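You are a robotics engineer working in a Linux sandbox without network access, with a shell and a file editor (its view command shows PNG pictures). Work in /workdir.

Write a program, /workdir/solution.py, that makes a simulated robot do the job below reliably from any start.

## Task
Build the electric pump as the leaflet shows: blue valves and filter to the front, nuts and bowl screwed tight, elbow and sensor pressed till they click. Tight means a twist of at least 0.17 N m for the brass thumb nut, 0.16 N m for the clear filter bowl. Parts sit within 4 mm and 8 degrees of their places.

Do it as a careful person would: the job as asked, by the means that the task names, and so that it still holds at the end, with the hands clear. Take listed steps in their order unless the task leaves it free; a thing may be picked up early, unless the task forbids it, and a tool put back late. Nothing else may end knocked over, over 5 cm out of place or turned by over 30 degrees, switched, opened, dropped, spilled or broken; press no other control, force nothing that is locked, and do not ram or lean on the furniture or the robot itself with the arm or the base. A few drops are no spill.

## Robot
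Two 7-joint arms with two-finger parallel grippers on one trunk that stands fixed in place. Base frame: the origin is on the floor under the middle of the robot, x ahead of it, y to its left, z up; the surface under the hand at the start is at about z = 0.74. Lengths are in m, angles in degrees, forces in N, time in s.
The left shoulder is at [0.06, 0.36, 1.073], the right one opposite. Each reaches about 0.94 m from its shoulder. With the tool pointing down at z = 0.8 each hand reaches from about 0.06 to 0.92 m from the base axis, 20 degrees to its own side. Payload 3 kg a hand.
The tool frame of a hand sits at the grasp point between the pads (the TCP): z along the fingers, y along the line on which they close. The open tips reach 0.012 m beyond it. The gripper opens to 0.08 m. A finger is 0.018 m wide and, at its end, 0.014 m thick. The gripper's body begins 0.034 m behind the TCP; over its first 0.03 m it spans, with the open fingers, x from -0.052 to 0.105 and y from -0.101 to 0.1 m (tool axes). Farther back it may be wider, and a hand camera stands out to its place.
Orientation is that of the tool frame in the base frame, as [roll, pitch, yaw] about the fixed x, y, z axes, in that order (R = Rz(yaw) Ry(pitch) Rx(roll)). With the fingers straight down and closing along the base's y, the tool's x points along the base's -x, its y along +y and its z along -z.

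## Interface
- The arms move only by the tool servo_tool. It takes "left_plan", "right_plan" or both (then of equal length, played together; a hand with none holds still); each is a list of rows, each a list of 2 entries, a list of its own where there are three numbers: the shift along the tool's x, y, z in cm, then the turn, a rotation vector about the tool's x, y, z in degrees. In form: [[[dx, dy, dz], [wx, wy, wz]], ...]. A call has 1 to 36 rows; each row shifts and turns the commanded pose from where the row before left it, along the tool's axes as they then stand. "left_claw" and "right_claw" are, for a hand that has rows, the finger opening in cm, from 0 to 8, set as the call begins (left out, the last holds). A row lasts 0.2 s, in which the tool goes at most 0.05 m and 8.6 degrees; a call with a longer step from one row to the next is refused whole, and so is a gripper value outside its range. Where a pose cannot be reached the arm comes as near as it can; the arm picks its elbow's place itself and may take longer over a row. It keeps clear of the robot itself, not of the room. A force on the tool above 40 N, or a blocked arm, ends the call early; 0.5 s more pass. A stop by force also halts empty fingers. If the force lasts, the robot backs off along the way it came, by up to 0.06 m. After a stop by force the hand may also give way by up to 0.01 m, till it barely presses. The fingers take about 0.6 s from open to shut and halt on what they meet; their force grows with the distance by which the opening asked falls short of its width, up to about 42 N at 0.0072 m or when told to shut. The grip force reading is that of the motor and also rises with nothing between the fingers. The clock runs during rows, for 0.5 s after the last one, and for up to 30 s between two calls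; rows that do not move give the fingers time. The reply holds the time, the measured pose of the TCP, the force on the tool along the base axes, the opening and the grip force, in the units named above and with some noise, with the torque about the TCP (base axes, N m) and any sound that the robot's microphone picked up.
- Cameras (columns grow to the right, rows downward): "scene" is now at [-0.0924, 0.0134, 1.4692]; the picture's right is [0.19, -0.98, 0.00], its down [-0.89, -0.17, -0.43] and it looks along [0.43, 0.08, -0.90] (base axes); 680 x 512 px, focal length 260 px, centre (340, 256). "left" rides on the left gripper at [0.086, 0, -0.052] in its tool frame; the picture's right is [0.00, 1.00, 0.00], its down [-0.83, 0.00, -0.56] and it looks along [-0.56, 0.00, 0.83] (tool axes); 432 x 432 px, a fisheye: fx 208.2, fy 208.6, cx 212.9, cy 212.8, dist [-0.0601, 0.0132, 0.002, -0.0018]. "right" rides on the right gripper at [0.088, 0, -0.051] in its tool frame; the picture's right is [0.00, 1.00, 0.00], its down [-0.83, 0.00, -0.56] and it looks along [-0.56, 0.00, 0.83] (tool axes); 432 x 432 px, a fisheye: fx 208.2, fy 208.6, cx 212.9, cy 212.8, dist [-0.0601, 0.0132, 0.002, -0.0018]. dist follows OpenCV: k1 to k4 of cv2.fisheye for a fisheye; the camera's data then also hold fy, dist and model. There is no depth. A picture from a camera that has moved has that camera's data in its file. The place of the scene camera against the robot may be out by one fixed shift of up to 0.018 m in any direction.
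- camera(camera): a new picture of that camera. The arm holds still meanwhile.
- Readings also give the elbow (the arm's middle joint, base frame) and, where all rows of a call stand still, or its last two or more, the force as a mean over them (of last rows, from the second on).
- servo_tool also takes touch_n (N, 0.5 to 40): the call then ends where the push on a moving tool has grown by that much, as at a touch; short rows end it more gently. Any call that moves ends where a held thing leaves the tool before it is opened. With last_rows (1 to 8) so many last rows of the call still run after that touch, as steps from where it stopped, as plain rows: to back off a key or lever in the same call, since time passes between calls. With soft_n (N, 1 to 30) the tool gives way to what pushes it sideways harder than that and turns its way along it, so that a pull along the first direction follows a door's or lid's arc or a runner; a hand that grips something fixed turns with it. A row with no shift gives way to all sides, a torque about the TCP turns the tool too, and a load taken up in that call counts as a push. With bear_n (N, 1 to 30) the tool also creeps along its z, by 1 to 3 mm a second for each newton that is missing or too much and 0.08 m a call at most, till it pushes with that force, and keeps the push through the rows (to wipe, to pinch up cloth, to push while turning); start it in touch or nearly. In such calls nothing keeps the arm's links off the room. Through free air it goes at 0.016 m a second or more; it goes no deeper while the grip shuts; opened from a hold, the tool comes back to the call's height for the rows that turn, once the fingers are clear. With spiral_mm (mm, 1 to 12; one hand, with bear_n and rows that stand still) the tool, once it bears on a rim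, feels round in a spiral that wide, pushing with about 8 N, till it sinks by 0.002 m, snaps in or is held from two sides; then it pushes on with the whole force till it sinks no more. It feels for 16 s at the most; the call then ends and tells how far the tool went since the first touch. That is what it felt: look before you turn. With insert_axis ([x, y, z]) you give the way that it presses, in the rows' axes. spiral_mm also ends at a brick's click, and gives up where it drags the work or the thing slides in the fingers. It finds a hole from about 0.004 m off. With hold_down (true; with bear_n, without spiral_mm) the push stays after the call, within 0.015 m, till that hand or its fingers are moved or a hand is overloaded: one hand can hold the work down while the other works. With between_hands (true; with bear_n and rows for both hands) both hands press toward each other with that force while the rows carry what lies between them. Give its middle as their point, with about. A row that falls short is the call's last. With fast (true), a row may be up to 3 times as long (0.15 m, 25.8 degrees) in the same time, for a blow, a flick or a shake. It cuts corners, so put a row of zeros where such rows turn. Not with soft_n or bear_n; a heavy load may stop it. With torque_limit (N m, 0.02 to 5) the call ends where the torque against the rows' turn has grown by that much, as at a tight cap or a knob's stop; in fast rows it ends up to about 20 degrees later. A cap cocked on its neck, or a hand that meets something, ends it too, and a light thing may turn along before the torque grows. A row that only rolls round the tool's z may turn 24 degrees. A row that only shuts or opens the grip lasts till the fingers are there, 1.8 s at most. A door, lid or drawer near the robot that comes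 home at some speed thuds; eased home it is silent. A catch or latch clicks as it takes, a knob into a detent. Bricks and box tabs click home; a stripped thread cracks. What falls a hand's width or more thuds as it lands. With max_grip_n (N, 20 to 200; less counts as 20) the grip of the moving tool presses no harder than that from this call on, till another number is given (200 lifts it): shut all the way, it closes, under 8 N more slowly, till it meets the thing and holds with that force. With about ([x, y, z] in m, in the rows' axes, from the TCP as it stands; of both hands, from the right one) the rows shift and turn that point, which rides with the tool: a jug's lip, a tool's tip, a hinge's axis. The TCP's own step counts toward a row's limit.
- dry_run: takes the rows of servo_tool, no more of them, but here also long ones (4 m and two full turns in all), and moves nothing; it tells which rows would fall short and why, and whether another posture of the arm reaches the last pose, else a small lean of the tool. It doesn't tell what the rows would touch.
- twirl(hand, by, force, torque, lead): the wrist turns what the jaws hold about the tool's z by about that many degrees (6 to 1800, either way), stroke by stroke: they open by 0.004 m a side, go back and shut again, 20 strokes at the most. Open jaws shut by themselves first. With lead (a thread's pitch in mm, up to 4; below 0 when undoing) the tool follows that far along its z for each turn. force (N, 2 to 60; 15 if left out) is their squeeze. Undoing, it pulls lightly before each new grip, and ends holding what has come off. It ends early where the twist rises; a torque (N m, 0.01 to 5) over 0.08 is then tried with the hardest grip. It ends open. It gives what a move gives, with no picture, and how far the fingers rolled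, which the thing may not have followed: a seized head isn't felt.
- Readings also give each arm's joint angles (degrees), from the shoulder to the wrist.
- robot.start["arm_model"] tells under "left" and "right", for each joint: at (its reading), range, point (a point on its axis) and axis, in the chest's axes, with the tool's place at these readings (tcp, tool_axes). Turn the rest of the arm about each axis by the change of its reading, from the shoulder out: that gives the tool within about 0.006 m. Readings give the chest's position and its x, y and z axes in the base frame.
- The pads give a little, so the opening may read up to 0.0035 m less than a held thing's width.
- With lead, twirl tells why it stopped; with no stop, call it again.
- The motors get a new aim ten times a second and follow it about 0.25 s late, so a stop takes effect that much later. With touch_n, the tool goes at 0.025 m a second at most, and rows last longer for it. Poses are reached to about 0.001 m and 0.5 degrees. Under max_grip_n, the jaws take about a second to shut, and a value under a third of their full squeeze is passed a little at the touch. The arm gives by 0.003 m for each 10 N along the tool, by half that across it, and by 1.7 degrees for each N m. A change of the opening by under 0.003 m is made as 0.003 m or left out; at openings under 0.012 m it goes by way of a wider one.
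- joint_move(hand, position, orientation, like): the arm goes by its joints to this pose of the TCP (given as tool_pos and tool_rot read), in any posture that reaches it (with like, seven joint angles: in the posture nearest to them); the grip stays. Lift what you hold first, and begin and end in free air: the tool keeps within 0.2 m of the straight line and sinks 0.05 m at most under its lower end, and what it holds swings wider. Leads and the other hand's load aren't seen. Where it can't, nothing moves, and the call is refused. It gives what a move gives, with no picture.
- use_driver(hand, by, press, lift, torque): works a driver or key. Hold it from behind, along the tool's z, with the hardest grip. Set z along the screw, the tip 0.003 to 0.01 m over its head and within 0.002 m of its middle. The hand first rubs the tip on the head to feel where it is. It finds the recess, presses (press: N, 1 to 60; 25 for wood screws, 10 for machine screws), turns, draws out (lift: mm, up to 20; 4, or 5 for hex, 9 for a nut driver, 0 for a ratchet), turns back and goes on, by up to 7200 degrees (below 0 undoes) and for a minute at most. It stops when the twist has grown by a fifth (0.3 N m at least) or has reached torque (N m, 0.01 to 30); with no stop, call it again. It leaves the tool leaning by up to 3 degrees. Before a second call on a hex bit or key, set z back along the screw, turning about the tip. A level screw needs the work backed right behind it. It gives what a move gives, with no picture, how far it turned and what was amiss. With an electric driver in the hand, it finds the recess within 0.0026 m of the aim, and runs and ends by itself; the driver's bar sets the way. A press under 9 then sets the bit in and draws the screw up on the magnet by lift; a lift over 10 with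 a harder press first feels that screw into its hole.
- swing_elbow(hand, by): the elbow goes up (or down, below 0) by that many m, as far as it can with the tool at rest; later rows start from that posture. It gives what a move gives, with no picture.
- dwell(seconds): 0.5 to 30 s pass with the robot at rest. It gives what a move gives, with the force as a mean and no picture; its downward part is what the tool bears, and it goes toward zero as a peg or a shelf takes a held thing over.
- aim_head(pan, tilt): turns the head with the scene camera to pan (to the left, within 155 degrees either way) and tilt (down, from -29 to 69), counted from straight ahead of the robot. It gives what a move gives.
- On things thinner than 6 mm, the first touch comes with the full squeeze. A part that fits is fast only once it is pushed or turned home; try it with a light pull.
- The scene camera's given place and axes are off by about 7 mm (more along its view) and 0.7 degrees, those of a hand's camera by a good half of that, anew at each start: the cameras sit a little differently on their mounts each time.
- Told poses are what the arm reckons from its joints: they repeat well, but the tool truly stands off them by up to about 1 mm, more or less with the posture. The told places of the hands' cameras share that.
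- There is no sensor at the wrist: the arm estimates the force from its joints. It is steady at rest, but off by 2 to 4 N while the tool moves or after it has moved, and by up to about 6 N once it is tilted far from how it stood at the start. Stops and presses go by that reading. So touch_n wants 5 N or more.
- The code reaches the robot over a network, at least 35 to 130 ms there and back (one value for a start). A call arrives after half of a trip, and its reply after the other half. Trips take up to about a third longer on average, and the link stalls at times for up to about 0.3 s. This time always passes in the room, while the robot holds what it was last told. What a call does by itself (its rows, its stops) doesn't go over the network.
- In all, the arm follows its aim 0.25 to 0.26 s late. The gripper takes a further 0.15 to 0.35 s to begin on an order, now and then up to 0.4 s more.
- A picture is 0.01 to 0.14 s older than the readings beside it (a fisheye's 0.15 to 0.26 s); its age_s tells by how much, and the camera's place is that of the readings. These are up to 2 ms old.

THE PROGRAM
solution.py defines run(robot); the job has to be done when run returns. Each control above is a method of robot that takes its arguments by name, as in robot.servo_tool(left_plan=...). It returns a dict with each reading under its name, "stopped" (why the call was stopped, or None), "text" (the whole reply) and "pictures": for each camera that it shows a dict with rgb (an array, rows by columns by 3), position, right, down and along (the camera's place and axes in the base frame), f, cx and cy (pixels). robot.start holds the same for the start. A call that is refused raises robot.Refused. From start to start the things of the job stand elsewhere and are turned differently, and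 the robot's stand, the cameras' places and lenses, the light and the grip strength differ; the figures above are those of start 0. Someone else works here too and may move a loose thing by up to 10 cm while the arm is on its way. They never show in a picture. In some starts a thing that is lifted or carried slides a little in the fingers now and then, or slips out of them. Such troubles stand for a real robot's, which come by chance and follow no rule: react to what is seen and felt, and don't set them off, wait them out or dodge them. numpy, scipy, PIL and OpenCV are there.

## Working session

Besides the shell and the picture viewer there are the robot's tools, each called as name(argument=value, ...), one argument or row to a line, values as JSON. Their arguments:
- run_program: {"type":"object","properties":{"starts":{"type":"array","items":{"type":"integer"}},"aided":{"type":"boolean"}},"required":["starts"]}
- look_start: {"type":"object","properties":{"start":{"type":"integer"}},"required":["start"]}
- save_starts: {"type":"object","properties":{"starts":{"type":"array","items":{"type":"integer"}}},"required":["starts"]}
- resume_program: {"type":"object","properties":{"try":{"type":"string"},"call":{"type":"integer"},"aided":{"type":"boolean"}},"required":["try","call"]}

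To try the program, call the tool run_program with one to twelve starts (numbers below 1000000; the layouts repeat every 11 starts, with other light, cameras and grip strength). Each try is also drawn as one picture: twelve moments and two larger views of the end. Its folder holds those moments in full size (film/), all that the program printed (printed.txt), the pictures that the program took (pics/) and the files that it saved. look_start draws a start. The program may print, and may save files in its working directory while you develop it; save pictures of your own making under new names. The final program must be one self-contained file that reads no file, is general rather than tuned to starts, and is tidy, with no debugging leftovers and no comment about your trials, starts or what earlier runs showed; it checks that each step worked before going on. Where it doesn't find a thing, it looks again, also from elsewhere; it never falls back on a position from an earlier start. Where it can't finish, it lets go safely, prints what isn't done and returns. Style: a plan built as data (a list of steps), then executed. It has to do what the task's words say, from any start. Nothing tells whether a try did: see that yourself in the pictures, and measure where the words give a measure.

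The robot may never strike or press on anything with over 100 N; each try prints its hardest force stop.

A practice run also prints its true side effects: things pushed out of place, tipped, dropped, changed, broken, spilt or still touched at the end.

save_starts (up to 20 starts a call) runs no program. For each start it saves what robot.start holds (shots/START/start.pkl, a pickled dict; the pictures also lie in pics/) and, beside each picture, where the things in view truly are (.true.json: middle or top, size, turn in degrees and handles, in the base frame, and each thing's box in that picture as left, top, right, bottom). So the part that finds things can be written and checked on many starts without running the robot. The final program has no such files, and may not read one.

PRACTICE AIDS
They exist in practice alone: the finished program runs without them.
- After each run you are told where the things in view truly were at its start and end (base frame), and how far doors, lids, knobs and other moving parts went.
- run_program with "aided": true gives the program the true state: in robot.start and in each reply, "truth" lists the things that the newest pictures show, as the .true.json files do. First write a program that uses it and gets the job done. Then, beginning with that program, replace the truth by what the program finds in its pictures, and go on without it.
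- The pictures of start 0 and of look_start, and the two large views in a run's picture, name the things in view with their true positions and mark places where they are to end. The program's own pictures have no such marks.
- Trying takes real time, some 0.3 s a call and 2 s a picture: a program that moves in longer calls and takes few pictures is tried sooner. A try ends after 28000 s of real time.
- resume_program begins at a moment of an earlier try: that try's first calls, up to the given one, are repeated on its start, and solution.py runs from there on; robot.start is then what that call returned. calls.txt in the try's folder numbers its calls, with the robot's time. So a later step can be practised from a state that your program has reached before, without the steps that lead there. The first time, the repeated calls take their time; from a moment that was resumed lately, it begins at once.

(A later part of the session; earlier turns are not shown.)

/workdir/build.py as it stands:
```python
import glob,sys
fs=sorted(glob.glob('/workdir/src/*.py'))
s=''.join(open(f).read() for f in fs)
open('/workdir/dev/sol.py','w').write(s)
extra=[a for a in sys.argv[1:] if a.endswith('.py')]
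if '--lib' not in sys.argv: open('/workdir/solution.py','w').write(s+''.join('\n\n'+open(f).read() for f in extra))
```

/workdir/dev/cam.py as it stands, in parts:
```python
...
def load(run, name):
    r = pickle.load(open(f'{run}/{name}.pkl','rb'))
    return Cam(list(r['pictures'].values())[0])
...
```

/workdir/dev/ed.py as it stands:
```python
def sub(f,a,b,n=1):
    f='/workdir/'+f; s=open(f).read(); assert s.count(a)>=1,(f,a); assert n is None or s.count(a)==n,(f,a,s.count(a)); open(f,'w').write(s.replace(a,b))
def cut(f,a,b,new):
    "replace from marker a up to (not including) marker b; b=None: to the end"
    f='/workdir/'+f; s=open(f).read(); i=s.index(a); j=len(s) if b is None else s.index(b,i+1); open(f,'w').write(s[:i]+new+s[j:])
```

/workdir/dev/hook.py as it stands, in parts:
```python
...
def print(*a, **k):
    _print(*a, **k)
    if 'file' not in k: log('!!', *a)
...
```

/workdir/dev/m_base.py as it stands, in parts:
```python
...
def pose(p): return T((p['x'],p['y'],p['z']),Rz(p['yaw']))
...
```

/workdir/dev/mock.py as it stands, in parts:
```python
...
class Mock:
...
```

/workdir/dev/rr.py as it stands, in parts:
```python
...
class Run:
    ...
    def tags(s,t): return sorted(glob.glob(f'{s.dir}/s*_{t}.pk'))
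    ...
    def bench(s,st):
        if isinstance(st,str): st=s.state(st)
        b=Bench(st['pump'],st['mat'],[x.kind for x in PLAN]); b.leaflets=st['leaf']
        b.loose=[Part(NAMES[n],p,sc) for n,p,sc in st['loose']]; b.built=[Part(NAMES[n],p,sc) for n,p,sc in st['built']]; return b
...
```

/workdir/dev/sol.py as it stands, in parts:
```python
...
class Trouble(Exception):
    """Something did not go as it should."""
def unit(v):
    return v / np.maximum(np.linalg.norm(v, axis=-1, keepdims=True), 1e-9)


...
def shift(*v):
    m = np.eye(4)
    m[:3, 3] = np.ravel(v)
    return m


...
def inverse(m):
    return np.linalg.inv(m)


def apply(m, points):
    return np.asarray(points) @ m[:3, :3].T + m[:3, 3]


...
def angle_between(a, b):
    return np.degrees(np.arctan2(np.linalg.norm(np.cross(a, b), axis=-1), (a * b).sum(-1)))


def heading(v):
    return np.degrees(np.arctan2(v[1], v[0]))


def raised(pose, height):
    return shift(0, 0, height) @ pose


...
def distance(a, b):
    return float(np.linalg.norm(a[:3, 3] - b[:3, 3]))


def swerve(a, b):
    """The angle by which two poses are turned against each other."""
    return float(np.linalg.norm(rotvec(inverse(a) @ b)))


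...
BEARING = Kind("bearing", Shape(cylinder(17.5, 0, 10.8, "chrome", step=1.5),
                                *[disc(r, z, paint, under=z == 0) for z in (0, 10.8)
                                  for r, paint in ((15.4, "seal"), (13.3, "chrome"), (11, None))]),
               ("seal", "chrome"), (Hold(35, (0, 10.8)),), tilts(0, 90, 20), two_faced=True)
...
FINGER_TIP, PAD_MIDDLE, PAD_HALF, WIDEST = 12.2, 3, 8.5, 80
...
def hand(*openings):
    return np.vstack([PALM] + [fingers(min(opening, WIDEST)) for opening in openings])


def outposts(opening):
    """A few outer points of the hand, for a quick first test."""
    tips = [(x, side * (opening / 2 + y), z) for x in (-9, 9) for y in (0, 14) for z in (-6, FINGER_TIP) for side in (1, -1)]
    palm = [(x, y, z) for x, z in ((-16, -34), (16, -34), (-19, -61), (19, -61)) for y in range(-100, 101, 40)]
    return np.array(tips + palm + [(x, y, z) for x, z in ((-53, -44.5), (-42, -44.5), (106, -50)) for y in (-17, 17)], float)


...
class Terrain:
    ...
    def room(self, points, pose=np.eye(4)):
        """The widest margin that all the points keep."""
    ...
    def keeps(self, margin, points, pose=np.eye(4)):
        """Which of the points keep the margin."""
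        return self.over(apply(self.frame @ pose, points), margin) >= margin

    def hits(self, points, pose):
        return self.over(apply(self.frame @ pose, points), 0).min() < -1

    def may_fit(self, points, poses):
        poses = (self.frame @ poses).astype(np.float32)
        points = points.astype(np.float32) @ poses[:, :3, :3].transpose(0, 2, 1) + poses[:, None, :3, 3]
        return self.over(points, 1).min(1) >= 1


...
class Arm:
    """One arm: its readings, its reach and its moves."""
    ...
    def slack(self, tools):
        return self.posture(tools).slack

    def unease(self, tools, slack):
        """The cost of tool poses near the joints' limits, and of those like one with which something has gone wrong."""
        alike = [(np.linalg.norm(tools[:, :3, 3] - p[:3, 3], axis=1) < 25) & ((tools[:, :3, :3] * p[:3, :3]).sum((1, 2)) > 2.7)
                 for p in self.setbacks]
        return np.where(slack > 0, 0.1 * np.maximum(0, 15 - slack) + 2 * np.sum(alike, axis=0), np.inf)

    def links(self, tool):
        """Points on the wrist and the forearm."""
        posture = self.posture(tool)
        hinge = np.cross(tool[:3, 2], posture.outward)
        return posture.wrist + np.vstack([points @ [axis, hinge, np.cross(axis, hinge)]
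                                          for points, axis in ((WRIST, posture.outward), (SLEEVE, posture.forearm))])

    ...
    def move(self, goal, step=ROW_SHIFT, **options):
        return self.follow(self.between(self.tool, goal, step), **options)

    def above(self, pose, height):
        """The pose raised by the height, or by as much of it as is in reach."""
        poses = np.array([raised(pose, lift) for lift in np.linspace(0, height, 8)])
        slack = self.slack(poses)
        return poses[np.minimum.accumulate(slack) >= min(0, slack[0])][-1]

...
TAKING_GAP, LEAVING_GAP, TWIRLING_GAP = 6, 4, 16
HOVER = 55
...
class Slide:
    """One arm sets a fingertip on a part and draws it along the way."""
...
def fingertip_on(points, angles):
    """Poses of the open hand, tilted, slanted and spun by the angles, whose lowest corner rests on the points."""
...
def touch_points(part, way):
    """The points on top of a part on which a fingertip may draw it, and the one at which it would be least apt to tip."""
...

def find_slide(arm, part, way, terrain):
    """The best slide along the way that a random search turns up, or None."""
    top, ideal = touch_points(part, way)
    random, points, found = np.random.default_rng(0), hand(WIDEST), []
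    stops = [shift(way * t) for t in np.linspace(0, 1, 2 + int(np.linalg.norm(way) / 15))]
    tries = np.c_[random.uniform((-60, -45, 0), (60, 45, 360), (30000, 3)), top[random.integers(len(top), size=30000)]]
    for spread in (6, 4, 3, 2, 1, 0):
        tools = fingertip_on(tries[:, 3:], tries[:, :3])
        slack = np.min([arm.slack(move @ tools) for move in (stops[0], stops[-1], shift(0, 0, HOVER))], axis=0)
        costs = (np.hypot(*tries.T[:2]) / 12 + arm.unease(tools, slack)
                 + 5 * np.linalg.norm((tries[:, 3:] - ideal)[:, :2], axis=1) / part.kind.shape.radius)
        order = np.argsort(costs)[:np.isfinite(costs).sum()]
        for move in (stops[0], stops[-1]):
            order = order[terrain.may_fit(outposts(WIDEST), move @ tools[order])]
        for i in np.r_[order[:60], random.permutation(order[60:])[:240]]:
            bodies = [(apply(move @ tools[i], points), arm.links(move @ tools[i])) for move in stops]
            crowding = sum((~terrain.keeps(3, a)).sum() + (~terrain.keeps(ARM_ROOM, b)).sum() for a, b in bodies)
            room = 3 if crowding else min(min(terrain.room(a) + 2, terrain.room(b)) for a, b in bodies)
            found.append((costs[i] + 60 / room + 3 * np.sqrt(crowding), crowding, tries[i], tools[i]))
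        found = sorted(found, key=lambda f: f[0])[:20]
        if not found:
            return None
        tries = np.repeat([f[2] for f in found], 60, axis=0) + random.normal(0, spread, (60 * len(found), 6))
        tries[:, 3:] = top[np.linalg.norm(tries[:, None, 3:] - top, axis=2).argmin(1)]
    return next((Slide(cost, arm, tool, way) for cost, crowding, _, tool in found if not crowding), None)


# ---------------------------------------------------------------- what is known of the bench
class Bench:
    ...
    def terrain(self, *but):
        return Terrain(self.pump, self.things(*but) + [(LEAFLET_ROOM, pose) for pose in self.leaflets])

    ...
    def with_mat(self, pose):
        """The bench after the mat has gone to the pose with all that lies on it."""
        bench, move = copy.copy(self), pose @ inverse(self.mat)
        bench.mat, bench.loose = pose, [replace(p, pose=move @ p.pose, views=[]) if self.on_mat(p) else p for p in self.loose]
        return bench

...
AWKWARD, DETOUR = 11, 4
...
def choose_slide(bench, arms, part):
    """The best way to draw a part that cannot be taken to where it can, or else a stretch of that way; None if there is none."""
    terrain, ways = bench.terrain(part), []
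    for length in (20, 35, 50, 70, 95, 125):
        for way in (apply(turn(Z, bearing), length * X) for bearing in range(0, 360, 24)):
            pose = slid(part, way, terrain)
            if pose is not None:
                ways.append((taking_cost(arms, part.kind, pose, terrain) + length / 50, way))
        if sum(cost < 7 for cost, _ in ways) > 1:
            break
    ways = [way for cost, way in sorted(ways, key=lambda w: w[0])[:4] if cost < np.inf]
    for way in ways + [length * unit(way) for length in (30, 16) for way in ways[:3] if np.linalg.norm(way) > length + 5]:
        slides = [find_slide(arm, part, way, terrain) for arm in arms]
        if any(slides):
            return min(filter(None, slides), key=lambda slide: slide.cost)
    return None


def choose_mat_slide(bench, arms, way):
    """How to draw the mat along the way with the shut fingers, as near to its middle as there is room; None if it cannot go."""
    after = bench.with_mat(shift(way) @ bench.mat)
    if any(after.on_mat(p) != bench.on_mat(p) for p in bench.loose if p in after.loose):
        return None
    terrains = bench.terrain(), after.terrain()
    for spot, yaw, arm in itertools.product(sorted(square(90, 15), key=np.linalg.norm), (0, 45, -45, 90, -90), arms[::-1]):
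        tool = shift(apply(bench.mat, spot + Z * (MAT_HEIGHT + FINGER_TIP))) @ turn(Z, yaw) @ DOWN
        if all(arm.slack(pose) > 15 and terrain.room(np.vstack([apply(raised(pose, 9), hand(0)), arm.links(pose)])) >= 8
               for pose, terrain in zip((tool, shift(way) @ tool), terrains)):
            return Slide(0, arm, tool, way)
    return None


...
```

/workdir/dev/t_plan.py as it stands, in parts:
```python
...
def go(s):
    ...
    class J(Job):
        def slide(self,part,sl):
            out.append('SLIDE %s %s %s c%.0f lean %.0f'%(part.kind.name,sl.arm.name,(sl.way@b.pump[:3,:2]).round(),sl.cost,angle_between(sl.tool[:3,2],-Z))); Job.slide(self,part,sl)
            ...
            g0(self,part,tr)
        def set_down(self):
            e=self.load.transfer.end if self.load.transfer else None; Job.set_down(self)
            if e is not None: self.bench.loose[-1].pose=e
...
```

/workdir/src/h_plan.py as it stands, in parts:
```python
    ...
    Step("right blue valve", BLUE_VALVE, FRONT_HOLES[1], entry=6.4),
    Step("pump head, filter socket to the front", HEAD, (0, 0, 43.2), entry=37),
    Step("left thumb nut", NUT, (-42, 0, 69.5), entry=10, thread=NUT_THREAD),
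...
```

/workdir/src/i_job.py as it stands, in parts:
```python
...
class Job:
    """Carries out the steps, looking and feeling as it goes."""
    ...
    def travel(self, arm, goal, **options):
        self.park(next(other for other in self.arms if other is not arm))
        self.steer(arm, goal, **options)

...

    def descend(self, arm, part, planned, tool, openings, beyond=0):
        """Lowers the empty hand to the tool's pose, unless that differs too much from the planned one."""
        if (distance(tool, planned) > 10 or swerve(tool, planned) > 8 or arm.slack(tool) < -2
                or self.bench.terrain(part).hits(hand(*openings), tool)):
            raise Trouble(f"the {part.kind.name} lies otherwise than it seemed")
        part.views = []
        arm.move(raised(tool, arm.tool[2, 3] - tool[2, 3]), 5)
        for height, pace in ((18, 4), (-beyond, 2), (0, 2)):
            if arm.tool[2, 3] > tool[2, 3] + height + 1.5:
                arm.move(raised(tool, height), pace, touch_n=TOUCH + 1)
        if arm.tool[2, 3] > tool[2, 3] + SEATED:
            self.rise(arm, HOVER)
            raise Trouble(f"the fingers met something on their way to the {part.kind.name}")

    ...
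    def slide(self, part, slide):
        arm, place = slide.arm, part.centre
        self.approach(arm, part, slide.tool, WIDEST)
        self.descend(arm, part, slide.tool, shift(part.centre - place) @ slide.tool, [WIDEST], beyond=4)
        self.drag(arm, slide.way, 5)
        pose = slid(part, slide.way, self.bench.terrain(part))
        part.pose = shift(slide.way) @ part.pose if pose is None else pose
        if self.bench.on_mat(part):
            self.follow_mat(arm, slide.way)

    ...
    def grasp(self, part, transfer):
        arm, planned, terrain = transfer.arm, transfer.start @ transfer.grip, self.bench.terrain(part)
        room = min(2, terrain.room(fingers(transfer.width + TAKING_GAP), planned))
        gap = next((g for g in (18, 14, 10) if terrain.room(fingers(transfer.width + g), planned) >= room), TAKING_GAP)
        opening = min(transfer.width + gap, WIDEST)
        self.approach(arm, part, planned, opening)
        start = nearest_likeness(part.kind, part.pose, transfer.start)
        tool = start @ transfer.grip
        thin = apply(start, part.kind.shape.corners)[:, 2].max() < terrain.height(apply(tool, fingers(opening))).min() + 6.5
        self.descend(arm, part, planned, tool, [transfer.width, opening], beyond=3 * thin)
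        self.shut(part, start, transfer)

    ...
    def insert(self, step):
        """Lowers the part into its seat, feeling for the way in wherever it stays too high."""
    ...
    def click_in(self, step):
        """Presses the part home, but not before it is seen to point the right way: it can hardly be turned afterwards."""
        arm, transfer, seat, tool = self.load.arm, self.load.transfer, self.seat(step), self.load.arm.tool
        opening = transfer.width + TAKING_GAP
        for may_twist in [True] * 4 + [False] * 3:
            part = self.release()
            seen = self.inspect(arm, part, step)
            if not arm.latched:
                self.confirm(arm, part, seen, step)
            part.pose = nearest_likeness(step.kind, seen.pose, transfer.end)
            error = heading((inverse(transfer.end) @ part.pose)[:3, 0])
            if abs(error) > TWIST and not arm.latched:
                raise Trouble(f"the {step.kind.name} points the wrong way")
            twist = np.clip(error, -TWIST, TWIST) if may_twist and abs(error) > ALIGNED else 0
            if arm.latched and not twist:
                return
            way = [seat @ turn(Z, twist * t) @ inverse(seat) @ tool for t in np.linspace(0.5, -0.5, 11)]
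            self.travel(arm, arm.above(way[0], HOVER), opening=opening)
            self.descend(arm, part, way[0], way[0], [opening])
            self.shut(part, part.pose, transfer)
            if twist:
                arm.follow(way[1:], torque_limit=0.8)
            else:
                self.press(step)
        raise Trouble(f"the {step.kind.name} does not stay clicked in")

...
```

```bash
cd /workdir && grep -n 'Step("' solution.py | cut -c1-120; grep -n "NUT_THREAD," solution.py; for d in runs/019_start4{18,19,22,23,25,28}; do sed -n '/== left thumb/,/== filter/p' $d/log.txt | grep "take\|held\|twirl\|  in" | cut -c1-150 | sed "s/^/${d: -3} /"; done | head -50
```

```text
1460:    Step("hub on the shaft", HUB, (0, 0, 0), entry=14, drop=10),
1461:    Step("bearing on the hub", BEARING, (0, 0, 2.8), entry=14, drop=10),
1462:    Step("housing on the studs", HOUSING, (0, 0, 0), entry=80, drop=16),
1463:    Step("diaphragm on the housing", DIAPHRAGM, (0, 0, 19.8), entry=60, drop=4),
1464:    Step("left piston", PISTON, (-16, 0, 19.8), entry=5),
1465:    Step("right piston", PISTON, (16, 0, 19.8), entry=5),
1466:    Step("valve plate, blue rings to the front", PLATE, (0, 0, 24.8), entry=55),
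1467:    Step("left red valve", RED_VALVE, (-16, 12, 36.4), entry=6.4, spares=FRONT_HOLES),
1468:    Step("right red valve", RED_VALVE, (16, 12, 36.4), entry=6.4, spares=FRONT_HOLES),
1469:    Step("left blue valve", BLUE_VALVE, FRONT_HOLES[0], entry=6.4),
1470:    Step("right blue valve", BLUE_VALVE, FRONT_HOLES[1], entry=6.4),
1471:    Step("pump head, filter socket to the front", HEAD, (0, 0, 42.8), entry=37),
1472:    Step("left thumb nut", NUT, (-42, 0, 69.5), entry=10, thread=NUT_THREAD),
1473:    Step("right thumb nut", NUT, (42, 0, 69.5), entry=10, thread=NUT_THREAD),
1474:    Step("filter in its socket", FILTER, (0, -48, 61), entry=13.5),
1475:    Step("bowl over the filter", BOWL, (0, -48, 73.7), entry=24, thread=BOWL_THREAD),
1476:    Step("elbow in the rear port", ELBOW, (0, 41, 56.8), entry=14, click=True),
1477:    Step("sensor in the middle port", SENSOR, (0, 0, 61.8), entry=8, click=True),
1457:NUT_THREAD, BOWL_THREAD = Thread(6.8, 1, 0.25), Thread(6.6, 3.3, 0.24)
418 331 814s take thumb nut [286.  10.] left c5 0 0 (-42, 0, 69.5)
418 342 840s   held w24.1 before e[-0.2 -0.  -0.7] tilt 0/0 after e[-0.2 -0.  -0.7] tilt 0/0
418 346 854s     servo {'bear_n': 10, 'spiral_mm': 4} z 930.4 w 24.1 [-0.9  2.5  0.1] it sank and bears again, or is held from two sides  
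418 346 854s   in -0.8
418 347 918s     twirl {'by': 1800} z 928.1 w 38.1 [-1.5  0.4 -2.5]   1010.0
418 348 981s     twirl {'by': 1800} z 926.7 w 37.7 [-0.4  1.3 -0.7]   900.0
418 349 1017s     twirl {'by': 1800} z 926.3 w 37.4 [-2.6 -0.2 -1.7] the twist at the wrist rose to the torque asked for  260.0
418 351 1021s take thumb nut [285. -55.] left c5 0 0 (42, 0, 69.5)
418 362 1044s   held w24.1 before e[-0.5 -1.3 -0.4] tilt 0/0 after e[-0.5 -1.3 -0.4] tilt 0/0
418 366 1054s     servo {'bear_n': 10, 'spiral_mm': 4} z 928.8 w 24.1 [-3.4  1.3 -1.4] it sank and bears again, or is held from two sides  
418 366 1054s   in -0.6
418 367 1118s     twirl {'by': 1800} z 927.1 w 38.1 [-1.4  1.2 -1.3]   1030.0
418 368 1181s     twirl {'by': 1800} z 924.8 w 38.1 [-2.5  1.9 -0.8]   900.0
418 369 1224s     twirl {'by': 1800} z 925.4 w 57.3 [-0.3  0.9 -1.3] the twist at the wrist rose to the torque asked for  261.0
419 337 762s take thumb nut [293. -65.] left c5 0 0 (-42, 0, 69.5)
419 348 787s   held w23.6 before e[-0.3 -0.4 -0.4] tilt 0/0 after e[-0.3 -0.4 -0.4] tilt 0/0
419 352 797s     servo {'bear_n': 10, 'spiral_mm': 4} z 929.3 w 23.6 [ 1.1 -1.3  4.3] it sank and bears again, or is held from two sides  
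419 352 797s   in -0.5
419 353 862s     twirl {'by': 1800} z 926.7 w 37.6 [0.8 0.4 2.5]   1040.0
419 354 924s     twirl {'by': 1800} z 924.5 w 37.6 [ 0.8 -1.1  2.1]   900.0
419 355 960s     twirl {'by': 1800} z 923.4 w 37.6 [0.8 1.  2.3] the twist at the wrist rose to the torque asked for  235.0
419 357 963s take thumb nut [292.  -1.] left c5 0 0 (42, 0, 69.5)
419 368 984s   held w23.9 before e[ 0.2  0.  -0.2] tilt 0/0 after e[ 0.2  0.  -0.2] tilt 0/0
419 372 993s     servo {'bear_n': 10, 'spiral_mm': 4} z 930.5 w 23.9 [ 1.7 -1.1  3.1] it sank and bears again, or is held from two sides  
419 372 993s   in -0.3
419 373 1058s     twirl {'by': 1800} z 928.2 w 38.0 [ 1.5 -1.4  2.4]   1040.0
419 374 1121s     twirl {'by': 1800} z 926.4 w 38.0 [1.6 0.5 3.2]   900.0
419 375 1156s     twirl {'by': 1800} z 926.0 w 37.2 [-0.1  0.3  0.8] the twist at the wrist rose to the torque asked for  235.0
422 329 770s take thumb nut [285.  11.] left c5 0 0 (-42, 0, 69.5)
422 340 794s   held w24.0 before e[ 0.1 -1.  -0.4] tilt 0/0 after e[ 0.1 -1.  -0.4] tilt 0/0
422 344 804s     servo {'bear_n': 10, 'spiral_mm': 4} z 930.1 w 24.0 [0.3 0.4 0.2] it sank and bears again, or is held from two sides  
422 344 804s   in -0.4
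422 345 868s     twirl {'by': 1800} z 927.1 w 38.2 [-0.6 -1.4  0.9]   1010.0
422 346 931s     twirl {'by': 1800} z 925.4 w 37.7 [ 0.2 -0.4 -0.1]   940.0
422 347 966s     twirl {'by': 1800} z 925.5 w 37.4 [-0.2 -0.4  0.6] the twist at the wrist rose to the torque asked for  235.0
422 349 969s take thumb nut [284. -55.] left c5 0 0 (42, 0, 69.5)
422 360 993s   held w23.6 before e[0.6 0.2 0.4] tilt 0/1 after e[0.6 0.2 0.4] tilt 0/1
422 364 1003s     servo {'bear_n': 10, 'spiral_mm': 4} z 930.4 w 23.6 [ 0.8 -2.7  0.9] it sank and bears again, or is held from two sides  
422 364 1003s   in -0.6
422 365 1067s     twirl {'by': 1800} z 928.4 w 37.4 [-0.5 -0.4 -1. ]   1050.0
422 366 1130s     twirl {'by': 1800} z 925.9 w 36.4 [ 0.3 -0.3 -0.8]   900.0
422 367 1165s     twirl {'by': 1800} z 925.3 w 36.5 [ 0.3 -1.1  2. ] the twist at the wrist rose to the torque asked for  235.0
423 362 1037s take thumb nut [312. -42.] right c11 0 0 to [  64. -116.]
423 373 1067s     servo  z 830.2 w 0.0 [-1.5 -0.7  0.4] the held thing left the tool  
423 380 1076s take thumb nut [181. -81.] left c5 0 0 (-42, 0, 69.5)
423 392 1103s   held w24.0 before e[ 0.4 -1.  -0.6] tilt 0/0 after e[ 0.4 -1.  -0.6] tilt 0/0
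423 396 1113s     servo {'bear_n': 10, 'spiral_mm': 4} z 931.0 w 23.4 [-1.  -0.1  2.6] it sank and bears again, or is held from two sides  
423 396 1113s   in -0.2
423 397 1176s     twirl {'by': 1800} z 929.1 w 37.4 [-0.2  0.9  0.3]   1010.0
423 398 1239s     twirl {'by': 1800} z 925.8 w 37.4 [1.1 1.2 0.9]   890.0
```

```bash
cd /workdir && sed -i 's/HEAD, (0, 0, 43.2)/HEAD, (0, 0, 42.8)/' src/h_plan.py && python3 build.py --lib && export OMP_NUM_THREADS=1 OPENBLAS_NUM_THREADS=1; sed -i 's/if time.process_time()-t>3 or name!=.find_slide.:/if True:/; s/getattr(r,.way.,..),file/getattr(r,"way",""),(a[0].name,a[2].round()) if name=="find_slide" else "",file/' /tmp/p1.py; (python3 /tmp/p1.py 2 1500 > /tmp/o2.txt 2>&1 &) ; python3 /tmp/p1.py 0 400 2>&1 | grep -v "^    " | cut -c1-400 | tail -8; cut -c1-150 /tmp/o2.txt
```

```text
0 filter in its socket 6 ['nutL5(0,0)', 'nutL5(0,0)', 'filL1(0,0)'] 
0 bowl over the filter 3 ['nutL5(0,0)', 'filL1(0,0)', 'bowL1(0,0)'] 
0 elbow in the rear port 45 ['senL15(30,30)>[ -80. -116.]', 'elbL22(31,60)>[214.   0.]', 'elbL1(0,0)'] 
0 sensor in the middle port 36 ['senL8(0,0)', 'senL8(0,0)', 'HOPELESS sensor in the middle port'] or in the middle port: the sensor lies otherwise than it seemed
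sensor in the middle port: the sensor lies otherwise than it seemed
sensor in the middle port: the sensor lies otherwise than it seemed

0 cpu 181 t 1399.0 hubR3(0,0) beaR6(0,0) cpu21 houL15(50,50) diaL5(10,10) pisL5(0,0) pisR20(40,40)>[   4. -116.] pisR5(0,0) plaR5(0,0) valL4(0,0) valL4(0,0) valL4(0,0) valL17(11,90) heaL3(10,10) nutL5(0,0) nutL5(0,0) filL1(0,0) bowL1(0,0) senL15(30,30)>[ -80. -116.] elbL22(31,60)>[214.   0.] elbL1(0,0) cpu45 senR6(20,20) senR4(0,0) senR4(0,0) senL4(0,0) senL4(0,0) senR5(20,20) senL5(20,20) senL5(2
    choose_transfer 7 c9.3  
2 hub on the shaft 8 ['hubR9(40,40)'] 
    choose_transfer 7 None  
    choose_slide 30 None  
    find_slide 13 None  ('left', array([-35., -61.,   0.]))
    find_slide 12 None  ('right', array([-35., -61.,   0.]))
    find_slide 14 None  ('left', array([ -7., -70.,   0.]))
    find_slide 12 None  ('right', array([ -7., -70.,   0.]))
    find_slide 10 None  ('left', array([ -5., -50.,   0.]))
    find_slide 7 None  ('right', array([ -5., -50.,   0.]))
    find_slide 10 None  ('left', array([-15., -26.,   0.]))
    find_slide 7 None  ('right', array([-15., -26.,   0.]))
    find_slide 10 None  ('left', array([ -3., -30.,   0.]))
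```

```bash
cd /workdir && cat > /tmp/e2.py <<'EOF'
import sys; sys.path.insert(0,'/workdir/dev')
from ed import *
J='src/i_job.py'
cut(J,'    def descend(self','        part.views = []','''    def recheck(self, arm, part, planned, tool, *openings):
        """Makes sure that the tool's pose, as the close look has it, is still much like the planned one and has room."""
        if (distance(tool, planned) > 10 or swerve(tool, planned) > 8 or arm.slack(tool) < -2
                or self.bench.terrain(part).hits(hand(*openings), tool)):
            raise Trouble(f"the {part.kind.name} lies otherwise than it seemed")

    def descend(self, arm, part, tool, beyond=0):
        """Lowers the empty hand to the tool's pose at the part; to be sure of the ground, it may feel for it beyond."""
''')
sub(J,'''        self.descend(arm, part, slide.tool, shift(part.centre - place) @ slide.tool, [WIDEST], beyond=4)
''','''        tool = shift(part.centre - place) @ slide.tool
        self.recheck(arm, part, slide.tool, tool, WIDEST)
        self.descend(arm, part, tool, beyond=4)
''')
sub(J,'''        self.descend(arm, part, planned, tool, [transfer.width, opening], beyond=3 * thin)
''','''        self.recheck(arm, part, planned, tool, transfer.width, opening)
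        self.descend(arm, part, tool, beyond=3 * thin)
''')
sub(J,'''        opening = transfer.width + TAKING_GAP
        for may_twist''','''        for may_twist''')
sub(J,'''            self.travel(arm, arm.above(way[0], HOVER), opening=opening)
            self.descend(arm, part, way[0], way[0], [opening])
''','''            self.travel(arm, arm.above(way[0], HOVER))
            self.descend(arm, part, way[0])
''')
T='dev/t_plan.py'
sub(T,"        def set_down(self):","""        def insert(self,step):
            Job.insert(self,step); a=self.load.arm
            if not step.drop: a.move(raised(a.tool,8))
        def set_down(self):""")
EOF
python3 /tmp/e2.py && python3 build.py --lib; sleep 240; cut -c1-150 /tmp/o2.txt | tail -n +13
```

```text
    find_slide 10 None  ('left', array([ -3., -30.,   0.]))
    find_slide 9 None  ('right', array([ -3., -30.,   0.]))
    find_slide 11 None  ('left', array([ -3., -30.,   0.]))
    find_slide 9 None  ('right', array([ -3., -30.,   0.]))
    find_slide 8 None  ('left', array([ -8., -14.,   0.]))
    find_slide 7 None  ('right', array([ -8., -14.,   0.]))
    find_slide 8 None  ('left', array([ -2., -16.,   0.]))
    find_slide 4 None  ('right', array([ -2., -16.,   0.]))
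    find_slide 5 None  ('left', array([ -2., -16.,   0.]))
    find_slide 5 None  ('right', array([ -2., -16.,   0.]))
    choose_slide 195 None  
    choose_push 196 None  
2 bearing on the hub 237 ['hubR9(40,40)', 'HOPELESS bearing on the hub'] bearing on the hub: there is no way to take the bearing

    choose_transfer 12 c9.8  
2 housing on the studs 13 ["Counter({'bearing on the hub: there is no way to take the bearing': 1})", 'cpu237', 'houR10(20,20)'] 
    choose_transfer 3 None  
    choose_mat_slide 0 c0.0 [-79.87  -4.55  -0.  ] 
    choose_pull 1 c0.0 [-79.87  -4.55  -0.  ] 
    choose_transfer 3 c24.9  
    choose_transfer 1 c9.4  
2 diaphragm on the housing 10 ['MAT right [-80.  -5.  -0.]', 'diaR25(0,0)>[  28. -116.]', 'diaL9(0,0)'] 
    choose_transfer 2 c7.7  
    choose_transfer 2 c4.5  
2 left piston 5 ['diaR25(0,0)>[  28. -116.]', 'diaL9(0,0)', 'pisL5(0,0)'] 
    choose_transfer 2 c10.1  
2 right piston 3 ['diaL9(0,0)', 'pisL5(0,0)', 'pisR10(10,10)'] 
    choose_transfer 1 c2.5  
2 valve plate, blue rings to the front 2 ['pisL5(0,0)', 'pisR10(10,10)', 'plaL3(0,0)'] 
    choose_transfer 3 c3.8  
    choose_transfer 2 c3.8  
2 left red valve 5 ['pisR10(10,10)', 'plaL3(0,0)', 'valL4(0,0)'] 
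    choose_transfer 2 c3.8  
2 right red valve 3 ['plaL3(0,0)', 'valL4(0,0)', 'valL4(0,0)'] 
    choose_transfer 2 c3.6  
    choose_transfer 1 c3.3  
2 left blue valve 4 ['valL4(0,0)', 'valL4(0,0)', 'valL3(0,0)'] 
    choose_transfer 3 c4.9  
2 right blue valve 4 ['valL4(0,0)', 'valL3(0,0)', 'valL5(0,0)'] 
    choose_transfer 4 c1.9  
2 pump head, filter socket to the front 4 ['valL3(0,0)', 'valL5(0,0)', 'heaL2(0,0)'] 
    choose_transfer 1 c5.8  
    choose_transfer 2 c11.4  
2 left thumb nut 3 ['valL5(0,0)', 'heaL2(0,0)', 'nutL6(0,0)'] 
    choose_transfer 1 c11.4  
    choose_transfer 1 c5.3  
2 right thumb nut 4 ['nutL6(0,0)', 'nutR11(0,0)>[  40. -128.]', 'nutL5(0,0)'] 
    choose_transfer 4 c2.2  
2 filter in its socket 5 ['nutR11(0,0)>[  40. -128.]', 'nutL5(0,0)', 'filR2(10,10)'] 
    choose_transfer 2 c2.8  
2 bowl over the filter 2 ['nutL5(0,0)', 'filR2(10,10)', 'bowR3(0,0)'] 
    choose_transfer 5 c3.7  
2 elbow in the rear port 7 ['filR2(10,10)', 'bowR3(0,0)', 'elbL4(20,20)'] 
    choose_transfer 8 c5.1  
    choose_transfer 1 c4.1  
    choose_transfer 1 c4.1  
    choose_transfer 1 c5.4  
    choose_transfer 1 c5.4  
    choose_transfer 1 c5.8  
    choose_transfer 1 c6.0  
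    choose_transfer 1 c6.0  
    choose_transfer 1 c6.6  
    choose_transfer 1 c8.1  
    choose_transfer 1 c8.1  
    choose_transfer 1 c8.7  
    choose_transfer 1 c9.4  
    choose_transfer 1 c9.4  
    choose_transfer 1 c9.8  
    choose_transfer 1 c9.8  
    choose_transfer 1 c9.9  
    choose_transfer 1 c10.0  
    choose_transfer 1 c10.0  
    choose_transfer 1 c10.6  
2 sensor in the middle port 43 ['senL10(20,20)', 'senL11(20,20)', 'HOPELESS sensor in the middle port'] or in the middle port: the sensor lies otherwi
sensor in the middle port: the sensor lies otherwise than it seemed
sensor in the middle port: the sensor lies otherwise than it seemed

    choose_mat_slide 0 c0.0 [79.87  4.55  0.  ] 
2 cpu 362 t 1346.1 hubR9(40,40) HOPELESS bearing on the hub Counter({'bearing on the hub: there is no way to take the bearing': 1}) cpu237 houR10(20,2
```

```bash
cd /workdir/dev && ls /tmp/*.py | head -30; grep -n "bearing\|stand\|motor\|mat\b" ../runs/019_start420/log.txt | head; cat > /tmp/l2.py <<'EOF'
import sys,os; sys.path.insert(0,'/workdir/dev'); os.chdir('/workdir/dev')
from rr import *
import mock
R=Run('019_start420'); f=R.tags('choose')[-1]; b=R.bench(f)
rob=mock.Mock(0); arms=[Arm(rob,n) for n in ('left','right')]
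part=next(p for p in b.loose if p.kind is BEARING)
def inp(p): return apply(inverse(b.pump),p).round()
if __name__=='__main__':
    print(f,b.pump[:3,3],heading(b.pump[:3,0]),'mat',inp(b.mat[:3,3]),heading(b.mat[:3,0]),'bearing',inp(part.centre),angle_between(part.pose[:3,2],Z))
    print([(p.kind.name,inp(p.centre)[:2].tolist()) for p in b.loose])
    print([inp(a.shoulder) for a in arms],[inp(l[:3,3]) for l in b.leaflets])
    t=b.terrain(); h=t.maps[0][::-1]; im=cv2.applyColorMap(np.uint8(np.clip((h-735)*1.4,0,255)),cv2.COLORMAP_TURBO)
    cv2.imwrite('/workdir/pics/l2map.png',im[:,300:1200])
EOF
python3 /tmp/l2.py
```

```text
/tmp/a.py
/tmp/b.py
/tmp/c.py
/tmp/d.py
/tmp/e.py
/tmp/e1.py
/tmp/e2.py
/tmp/e3.py
/tmp/e4.py
/tmp/p1.py
/tmp/v.py
10:52 121s == bearing on the hub cpu 50
11:52 121s !! bearing on the hub: there is no way to take the bearing
12:52 121s SEARCH bearing
13:62 166s   FOUND bearing [42. 93.] 0.69 e[-0.  -1.2  1.1] tilt 0/0
14:62 166s !! bearing on the hub: there is no way to take the bearing
15:62 166s SEARCH bearing
16:72 209s   FOUND bearing [43. 92.] 0.69 e[-0.3 -1.9  1.1] tilt 0/0
17:72 209s !! bearing on the hub: there is no way to take the bearing
18:72 209s SEARCH bearing
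19:82 251s   FOUND bearing [42. 92.] 0.69 e[-0.3 -1.4  1.1] tilt 0/0
/workdir/runs/019_start420/s0282_choose.pk [744.31 109.81 841.72] -90.07975093914519 mat [ 234.   38. -101.] -86.80506528284816 bearing [ 43.  92. -96.] 0.0
[('housing', [-26.0, -137.0]), ('valve plate', [-174.0, -97.0]), ('diaphragm', [168.0, 144.0]), ('pump head', [-319.0, -84.0]), ('thumb nut', [272.0, -20.0]), ('thumb nut', [268.0, 45.0]), ('piston', [445.0, -110.0]), ('piston', [149.0, 26.0]), ('red valve', [195.0, -85.0]), ('red valve', [305.0, -79.0]), ('blue valve', [158.0, -99.0]), ('elbow', [347.0, -16.0]), ('blue valve', [232.0, -89.0]), ('bowl', [327.0, 153.0]), ('filter', [264.0, 125.0]), ('sensor', [333.0, 48.0]), ('bearing', [43.0, 92.0])]
[array([-250., -685.,  231.]), array([ 470., -684.,  231.])] [array([-274.,   46., -102.]), array([ 645.,   52., -102.])]
```

View /workdir/pics/l2map.png

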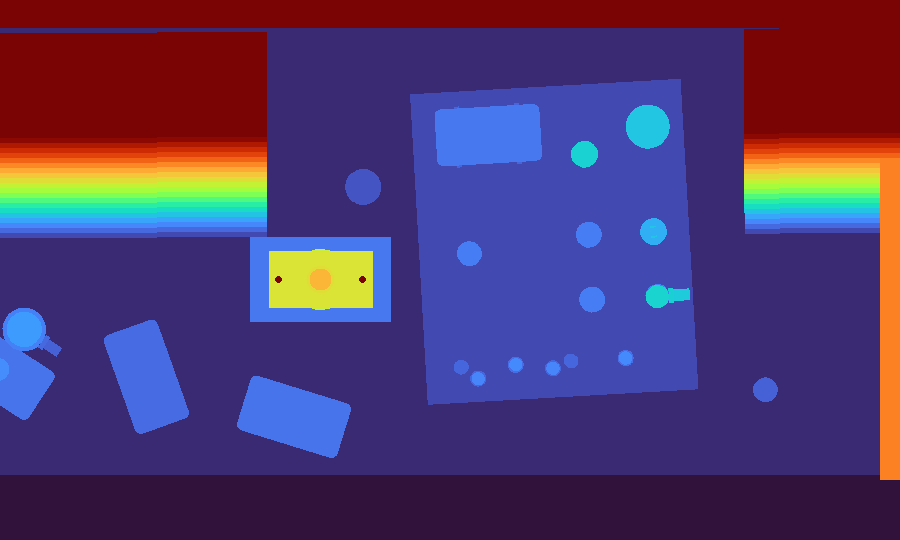

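```bash
cd /workdir/dev && cat > /tmp/l2b.py <<'EOF'
import sys; sys.path.insert(0,'/tmp')
from l2 import *
import multiprocessing as mp, time
b2=b.with_mat(shift(45*b.mat[:3,0])@b.mat); T=b2.terrain(part)
rng=np.random.default_rng(0)
def touch(arm,pt):
    pts=hand(WIDEST); tries=rng.uniform((-65,-50,0),(65,50,360),(40000,3)); found=[]
    for spread in (5,3,1.5,0):
        tools=fingertip_on(np.tile(pt,(len(tries),1)),tries)
        ok=np.flatnonzero(arm.slack(tools)>0)
        if len(ok): ok=ok[T.may_fit(outposts(WIDEST),tools[ok])]
        for i in rng.permutation(ok)[:200]:
            a,l=apply(tools[i],pts),arm.links(tools[i])
            cr=(~T.keeps(3,a)).sum()+(~T.keeps(5,l)).sum()
            found.append((cr if cr else -min(T.room(a)+2,T.room(l)),tries[i]))
        found=sorted(found,key=lambda f:f[0])[:12]
        if not found: return None
        if found[0][0]<-7: break
        tries=np.repeat([f[1] for f in found],60,0)+rng.normal(0,spread,(60*len(found),3))
    return found[0]
def cell(xy):
    pt=apply(b.pump,(*xy,-90)); return [touch(a,pt) for a in arms]
xs=range(-15,106,15); ys=range(135,59,-15)
with mp.Pool(2) as P: res=P.map(cell,[(x,y) for y in ys for x in xs],1)
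for k in (0,1):
    print(arms[k].name,' '*2,''.join('%16d'%x for x in xs))
    for j,y in enumerate(ys):
        print('%4d'%y,''.join('%16s'%('-' if r[k] is None else '%d(%.0f,%.0f,%.0f)'%(r[k][0],*r[k][1]) if r[k][0]<30 else '#') for r in res[j*len(xs):(j+1)*len(xs)]))
EOF
export OMP_NUM_THREADS=1 OPENBLAS_NUM_THREADS=1; time python3 /tmp/l2b.py
```

```text
left                 -15               0              15              30              45              60              75              90             105
 135                #               #    13(27,0,166)     5(24,5,154)     4(26,8,147)    6(31,18,155)   5(39,-40,162)   6(41,-28,172)   5(46,-24,178)
 120                #    19(34,5,192)     4(20,3,166)    3(21,10,165)    4(23,19,168)    4(25,21,161)   3(30,-42,157)    4(34,18,162)  -5(43,-25,188)
 105                #    14(25,2,192)    4(21,10,190)    3(18,15,185)    3(17,23,180)    2(8,-49,128)   1(-4,-51,115)    -5(31,1,158)  -8(-32,-4,340)
  90                #    19(19,4,198)    4(-18,-6,12)    3(13,15,193)    1(-13,-24,9)  -5(-1,-40,124) -7(-14,-47,103)  -7(-3,-49,117)    -8(24,4,165)
  75      28(9,7,204)               #     3(-13,-1,4)     1(-11,-7,4)    -5(8,20,187)   -5(-9,-23,-2) -7(-13,-39,103)  -8(-13,-39,96)  -10(30,40,251)
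  60                #               #     25(-7,-1,4)    3(-5,-9,363)    -5(4,15,179)    -5(5,15,167)   -7(15,32,277)    -8(10,4,142)-10(-11,-40,102)
right                 -15               0              15              30              45              60              75              90             105
 135                -               -               -               -               -               -               #   -7(51,10,173)  -10(44,15,185)
 120                -               -               -               -               #    21(42,2,175)    -5(37,4,171)    -8(33,3,163)  -10(37,14,205)
 105                -               -               -               #               #   7(-29,-1,355)    -7(27,2,165)  -8(-28,-4,341) -10(-20,-43,82)
  90                -               -               #               #               #   -5(-31,45,20)    -7(21,2,180)   -10(1,-42,98)  -10(32,18,223)
  75                -               -               -               #   10(-29,48,23)   -7(-23,44,17)  -10(38,23,250)  -10(43,19,251) -10(-36,-23,75)
  60                -               -               -               #    3(-17,49,13)  -7(-26,-32,97)  -10(41,26,255) -10(-23,-37,98)  -10(36,24,259)
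real	0m43.232s
user	1m22.665s
sys	0m0.805s
```

```bash
cd /workdir/dev && cat > /tmp/l2c.py <<'EOF'
import sys; sys.path.insert(0,'/tmp')
from l2 import *
import inspect as I, sol
b2=b.with_mat(shift(45*b.mat[:3,0])@b.mat); T=b2.terrain(part)
src=I.getsource(find_slide).replace("        if not found:","        if found: f=found[0]; print(spread,len(order),'%.1f'%f[0],f[1],f[2][:3].round(),inp(f[2][3:]),'least',min(f[1] for f in found))\n        if not found:")
exec(src,sol.__dict__)
way=b.pump[:3,:3]@(14,-8,0)
top,ideal=touch_points(part,way); print(len(top),np.linalg.norm((top-part.centre)[:,:2],axis=1).max(),inp(ideal))
for a in arms: print(a.name,sol.find_slide(a,part,way,T))
a=arms[0]
for xy in ((53,82),(55,85),(58,82),(67,74)):
  for ang in ((8,20,187),(-9,-23,358),(-1,-40,124)):
    tool=fingertip_on(apply(b.pump,[(*xy,-90)]),np.array([ang]))[0]; p=apply(tool,hand(WIDEST)); l=a.links(tool); k=~T.keeps(3,p); kl=~T.keeps(5,l)
    print(xy,ang,'slack %.0f %.0f'%(a.slack(tool),a.slack(raised(tool,55))),k.sum(),kl.sum(),inp(p[k][:2]).tolist(),hand(WIDEST)[k][:2].round().tolist(),inp(l[kl][:2]).tolist())
EOF
export OMP_NUM_THREADS=1 OPENBLAS_NUM_THREADS=1; time python3 /tmp/l2c.py
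```

```text
73 16.409384314705733 [ 43.  92. -96.]Traceback (most recent call last):
  File "/tmp/l2c.py", line 9, in <module>
    for a in arms: print(a.name,sol.find_slide(a,part,way,T))
                                ~~~~~~~~~~~~~~^^^^^^^^^^^^^^
  File "<string>", line 21, in find_slide
NameError: name 'inp' is not defined. Did you mean: 'np'?

real	0m2.465s
user	0m2.311s
sys	0m0.116s
```

```bash
cd /workdir/dev && sed -i 's/^exec(src/sol.inp=inp; exec(src/' /tmp/l2c.py; export OMP_NUM_THREADS=1 OPENBLAS_NUM_THREADS=1; time python3 /tmp/l2c.py
```

```text
73 16.409384314705733 [ 43.  92. -96.]
6 490 36.1 11 [-14. -10. 351.] [ 53.  86. -90.] least 9
4 529 33.9 7 [ 18.   1. 157.] [ 58.  90. -90.] least 6
3 674 32.5 6 [ 14.   2. 156.] [ 52.  85. -90.] least 6
2 708 31.8 4 [ 14.   2. 155.] [ 55.  83. -90.] least 4
1 852 31.8 4 [ 14.   2. 155.] [ 55.  83. -90.] least 4
0 1158 31.1 3 [ 14.   3. 156.] [ 55.  83. -90.] least 3
left None
6 31 52.4 58 [-33.  44.  22.] [ 55.  90. -90.] least 58
4 221 52.4 58 [-33.  44.  22.] [ 55.  90. -90.] least 58
3 329 48.3 50 [ 26.   1. 173.] [ 56.  93. -90.] least 41
2 397 43.3 28 [ 24.   1. 169.] [ 58.  90. -90.] least 21
1 454 43.2 28 [ 20.   0. 163.] [ 55.  83. -90.] least 21
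0 508 40.2 19 [ 23.   0. 169.] [ 56.  90. -90.] least 19
right None
(53, 82) (8, 20, 187) slack -3 4 0 4 [] [] [[40.0, -6.0, 73.0], [41.0, 0.0, 78.0]]
(53, 82) (-9, -23, 358) slack 1 9 28 1 [[48.0, 2.0, 24.0], [44.0, 2.0, 22.0]] [[70.0, 10.0, -105.0], [70.0, 15.0, -105.0]] [[35.0, -2.0, 81.0]]
(53, 82) (-1, -40, 124) slack 13 21 40 11 [[55.0, 28.0, 1.0], [73.0, 7.0, -78.0]] [[-22.0, 30.0, -86.0], [-18.0, 101.0, -43.0]] [[50.0, 3.0, 38.0], [49.0, 0.0, 49.0]]
(55, 85) (8, 20, 187) slack -7 0 0 2 [] [] [[41.0, -3.0, 73.0], [42.0, 3.0, 78.0]]
(55, 85) (-9, -23, 358) slack -2 5 12 4 [[46.0, 0.0, 22.0], [46.0, -4.0, 21.0]] [[75.0, 15.0, -105.0], [80.0, 15.0, -105.0]] [[36.0, -5.0, 77.0], [45.0, -7.0, 80.0]]
(55, 85) (-1, -40, 124) slack 10 18 25 2 [[71.0, 16.0, -78.0], [73.0, 13.0, -82.0]] [[-18.0, 96.0, -39.0], [-18.0, 101.0, -39.0]] [[47.0, 6.0, 66.0], [48.0, 5.0, 78.0]]
(58, 82) (8, 20, 187) slack -5 2 0 5 [] [] [[35.0, -3.0, 70.0], [44.0, -6.0, 73.0]]
(58, 82) (-9, -23, 358) slack -0 7 0 2 [] [] [[39.0, -8.0, 77.0], [39.0, -2.0, 81.0]]
(58, 82) (-1, -40, 124) slack 11 19 21 1 [[71.0, 21.0, -78.0], [53.0, 23.0, 1.0]] [[-16.0, 90.0, -34.0], [-30.0, 30.0, -86.0]] [[50.0, 3.0, 66.0]]
(67, 74) (8, 20, 187) slack -1 6 0 4 [] [] [[35.0, -2.0, 72.0], [45.0, -5.0, 75.0]]
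(67, 74) (-9, -23, 358) slack 4 11 0 2 [] [] [[39.0, -8.0, 77.0], [38.0, -2.0, 82.0]]
(67, 74) (-1, -40, 124) slack 14 22 35 0 [[36.0, 14.0, 3.0], [39.0, 17.0, 3.0]] [[-53.0, 18.0, -78.0], [-49.0, 18.0, -78.0]] []
real	0m12.457s
user	0m12.298s
sys	0m0.123s
```

```bash
cd /workdir && cat > /tmp/e3.py <<'EOF'
import sys; sys.path.insert(0,'/workdir/dev')
from ed import *
F='src/f_grasp.py'
cut(F,'def find_slide',None,'''def find_slide(arm, part, way, terrain):
    """The best slide along the way that a random search turns up, or None.  A slide with little room costs much."""
    top, ideal = touch_points(part, way)
    random, points, found = np.random.default_rng(0), hand(WIDEST), []
    stops = np.array([shift(way * t) for t in np.linspace(0, 1, 2 + int(np.linalg.norm(way) / 15))])
    tries = np.c_[random.uniform((-60, -45, 0), (60, 45, 360), (30000, 3)), top[random.integers(len(top), size=30000)]]
    for spread in (6, 4, 3, 2, 2, 1, 0):
        tools = fingertip_on(tries[:, 3:], tries[:, :3])
        slack = np.min([arm.slack(move @ tools) for move in (stops[0], stops[-1], shift(0, 0, HOVER))], axis=0)
        costs = (np.hypot(*tries.T[:2]) / 12 + arm.unease(tools, slack)
                 + 5 * np.linalg.norm((tries[:, 3:] - ideal)[:, :2], axis=1) / part.kind.shape.radius)
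        order = np.argsort(costs)[:np.isfinite(costs).sum()]
        for move in (stops[0], stops[-1]):
            order = order[terrain.may_fit(outposts(WIDEST), move @ tools[order])]
        for i in np.r_[order[:50], random.permutation(order[50:])[:200]]:
            poses = stops @ tools[i]
            bodies = np.vstack([apply(pose, points) for pose in poses]), np.vstack([arm.links(pose) for pose in poses])
            crowding = sum((~terrain.keeps(2, body)).sum() for body in bodies)
            room = 2 if crowding else min(terrain.room(bodies[0]) + 1, terrain.room(bodies[1]))
            found.append((costs[i] + 60 / room + 5 * np.sqrt(crowding), crowding, tries[i], tools[i]))
        found = sorted(found, key=lambda f: f[0])[:20]
        if not found or spread < 4 and found[0][1] > 150:
            return None
        tries = np.repeat([f[2] for f in found], 60, axis=0) + random.normal(0, spread, (60 * len(found), 6))
        tries[:, 3:] = top[np.linalg.norm(tries[:, None, 3:] - top, axis=2).argmin(1)]
    return next((Slide(cost, arm, tool, way) for cost, crowding, _, tool in found if not crowding), None)
''')
P='src/h_plan.py'
cut(P,'''    for way in ways + [length''','''def choose_mat_slide''','''    slides = []
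    for way in ways + [length * unit(way) for length in (30, 16) for way in ways[:3] if np.linalg.norm(way) > length + 5]:
        slides += filter(None, (find_slide(arm, part, way, terrain) for arm in arms))
        if any(slide.cost < 2 * AWKWARD for slide in slides):
            break
    return min(slides, key=lambda slide: slide.cost, default=None)


''')
EOF
python3 /tmp/e3.py && python3 build.py --lib; cd dev; cat > /tmp/l2d.py <<'EOF'
import sys; sys.path.insert(0,'/tmp')
from l2 import *
import sol,time
b2=b.with_mat(shift(45*b.mat[:3,0])@b.mat); T=b2.terrain(part)
a=arms[int(sys.argv[1])]
for w in ((14,-8),(16,-2),(12,10),(30,-3),(26,-15),(50,-5),(61,-35)):
    t=time.time(); s=find_slide(a,part,b.pump[:3,:3]@(*w,0),T)
    if s:
        tip=apply(s.tool,[(x,y,FINGER_TIP) for x in(-8,8) for y in (-53,53)]); tip=tip[tip[:,2].argmin()]
        print(a.name,w,'c%.0f'%s.cost,'lean %.0f'%angle_between(s.tool[:3,2],-Z),inp(tip),'slack %.0f'%a.slack(s.tool),T.room(hand(80),s.tool),T.room(a.links(s.tool)),'%.0fs'%(time.time()-t))
    else: print(a.name,w,None,'%.0fs'%(time.time()-t))
EOF
export OMP_NUM_THREADS=1 OPENBLAS_NUM_THREADS=1; python3 /tmp/l2d.py 0 & python3 /tmp/l2d.py 1; wait
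```

```text
right (14, -8) None 4s
right (16, -2) None 4s
right (12, 10) None 4s
right (30, -3) None 7s
right (26, -15) None 6s
right (50, -5) None 8s
right (61, -35) None 9s
left (14, -8) c25 lean 15 [ 52.  85. -90.] slack 9 3 3 8s
left (16, -2) c28 lean 39 [ 50.  80. -90.] slack 8 2 5 8s
left (12, 10) None 6s
left (30, -3) None 10s
left (26, -15) c25 lean 15 [ 52.  85. -90.] slack 11 2 3 10s
left (50, -5) None 12s
left (61, -35) c37 lean 36 [ 53.  90. -90.] slack 4 2 2 13s
```

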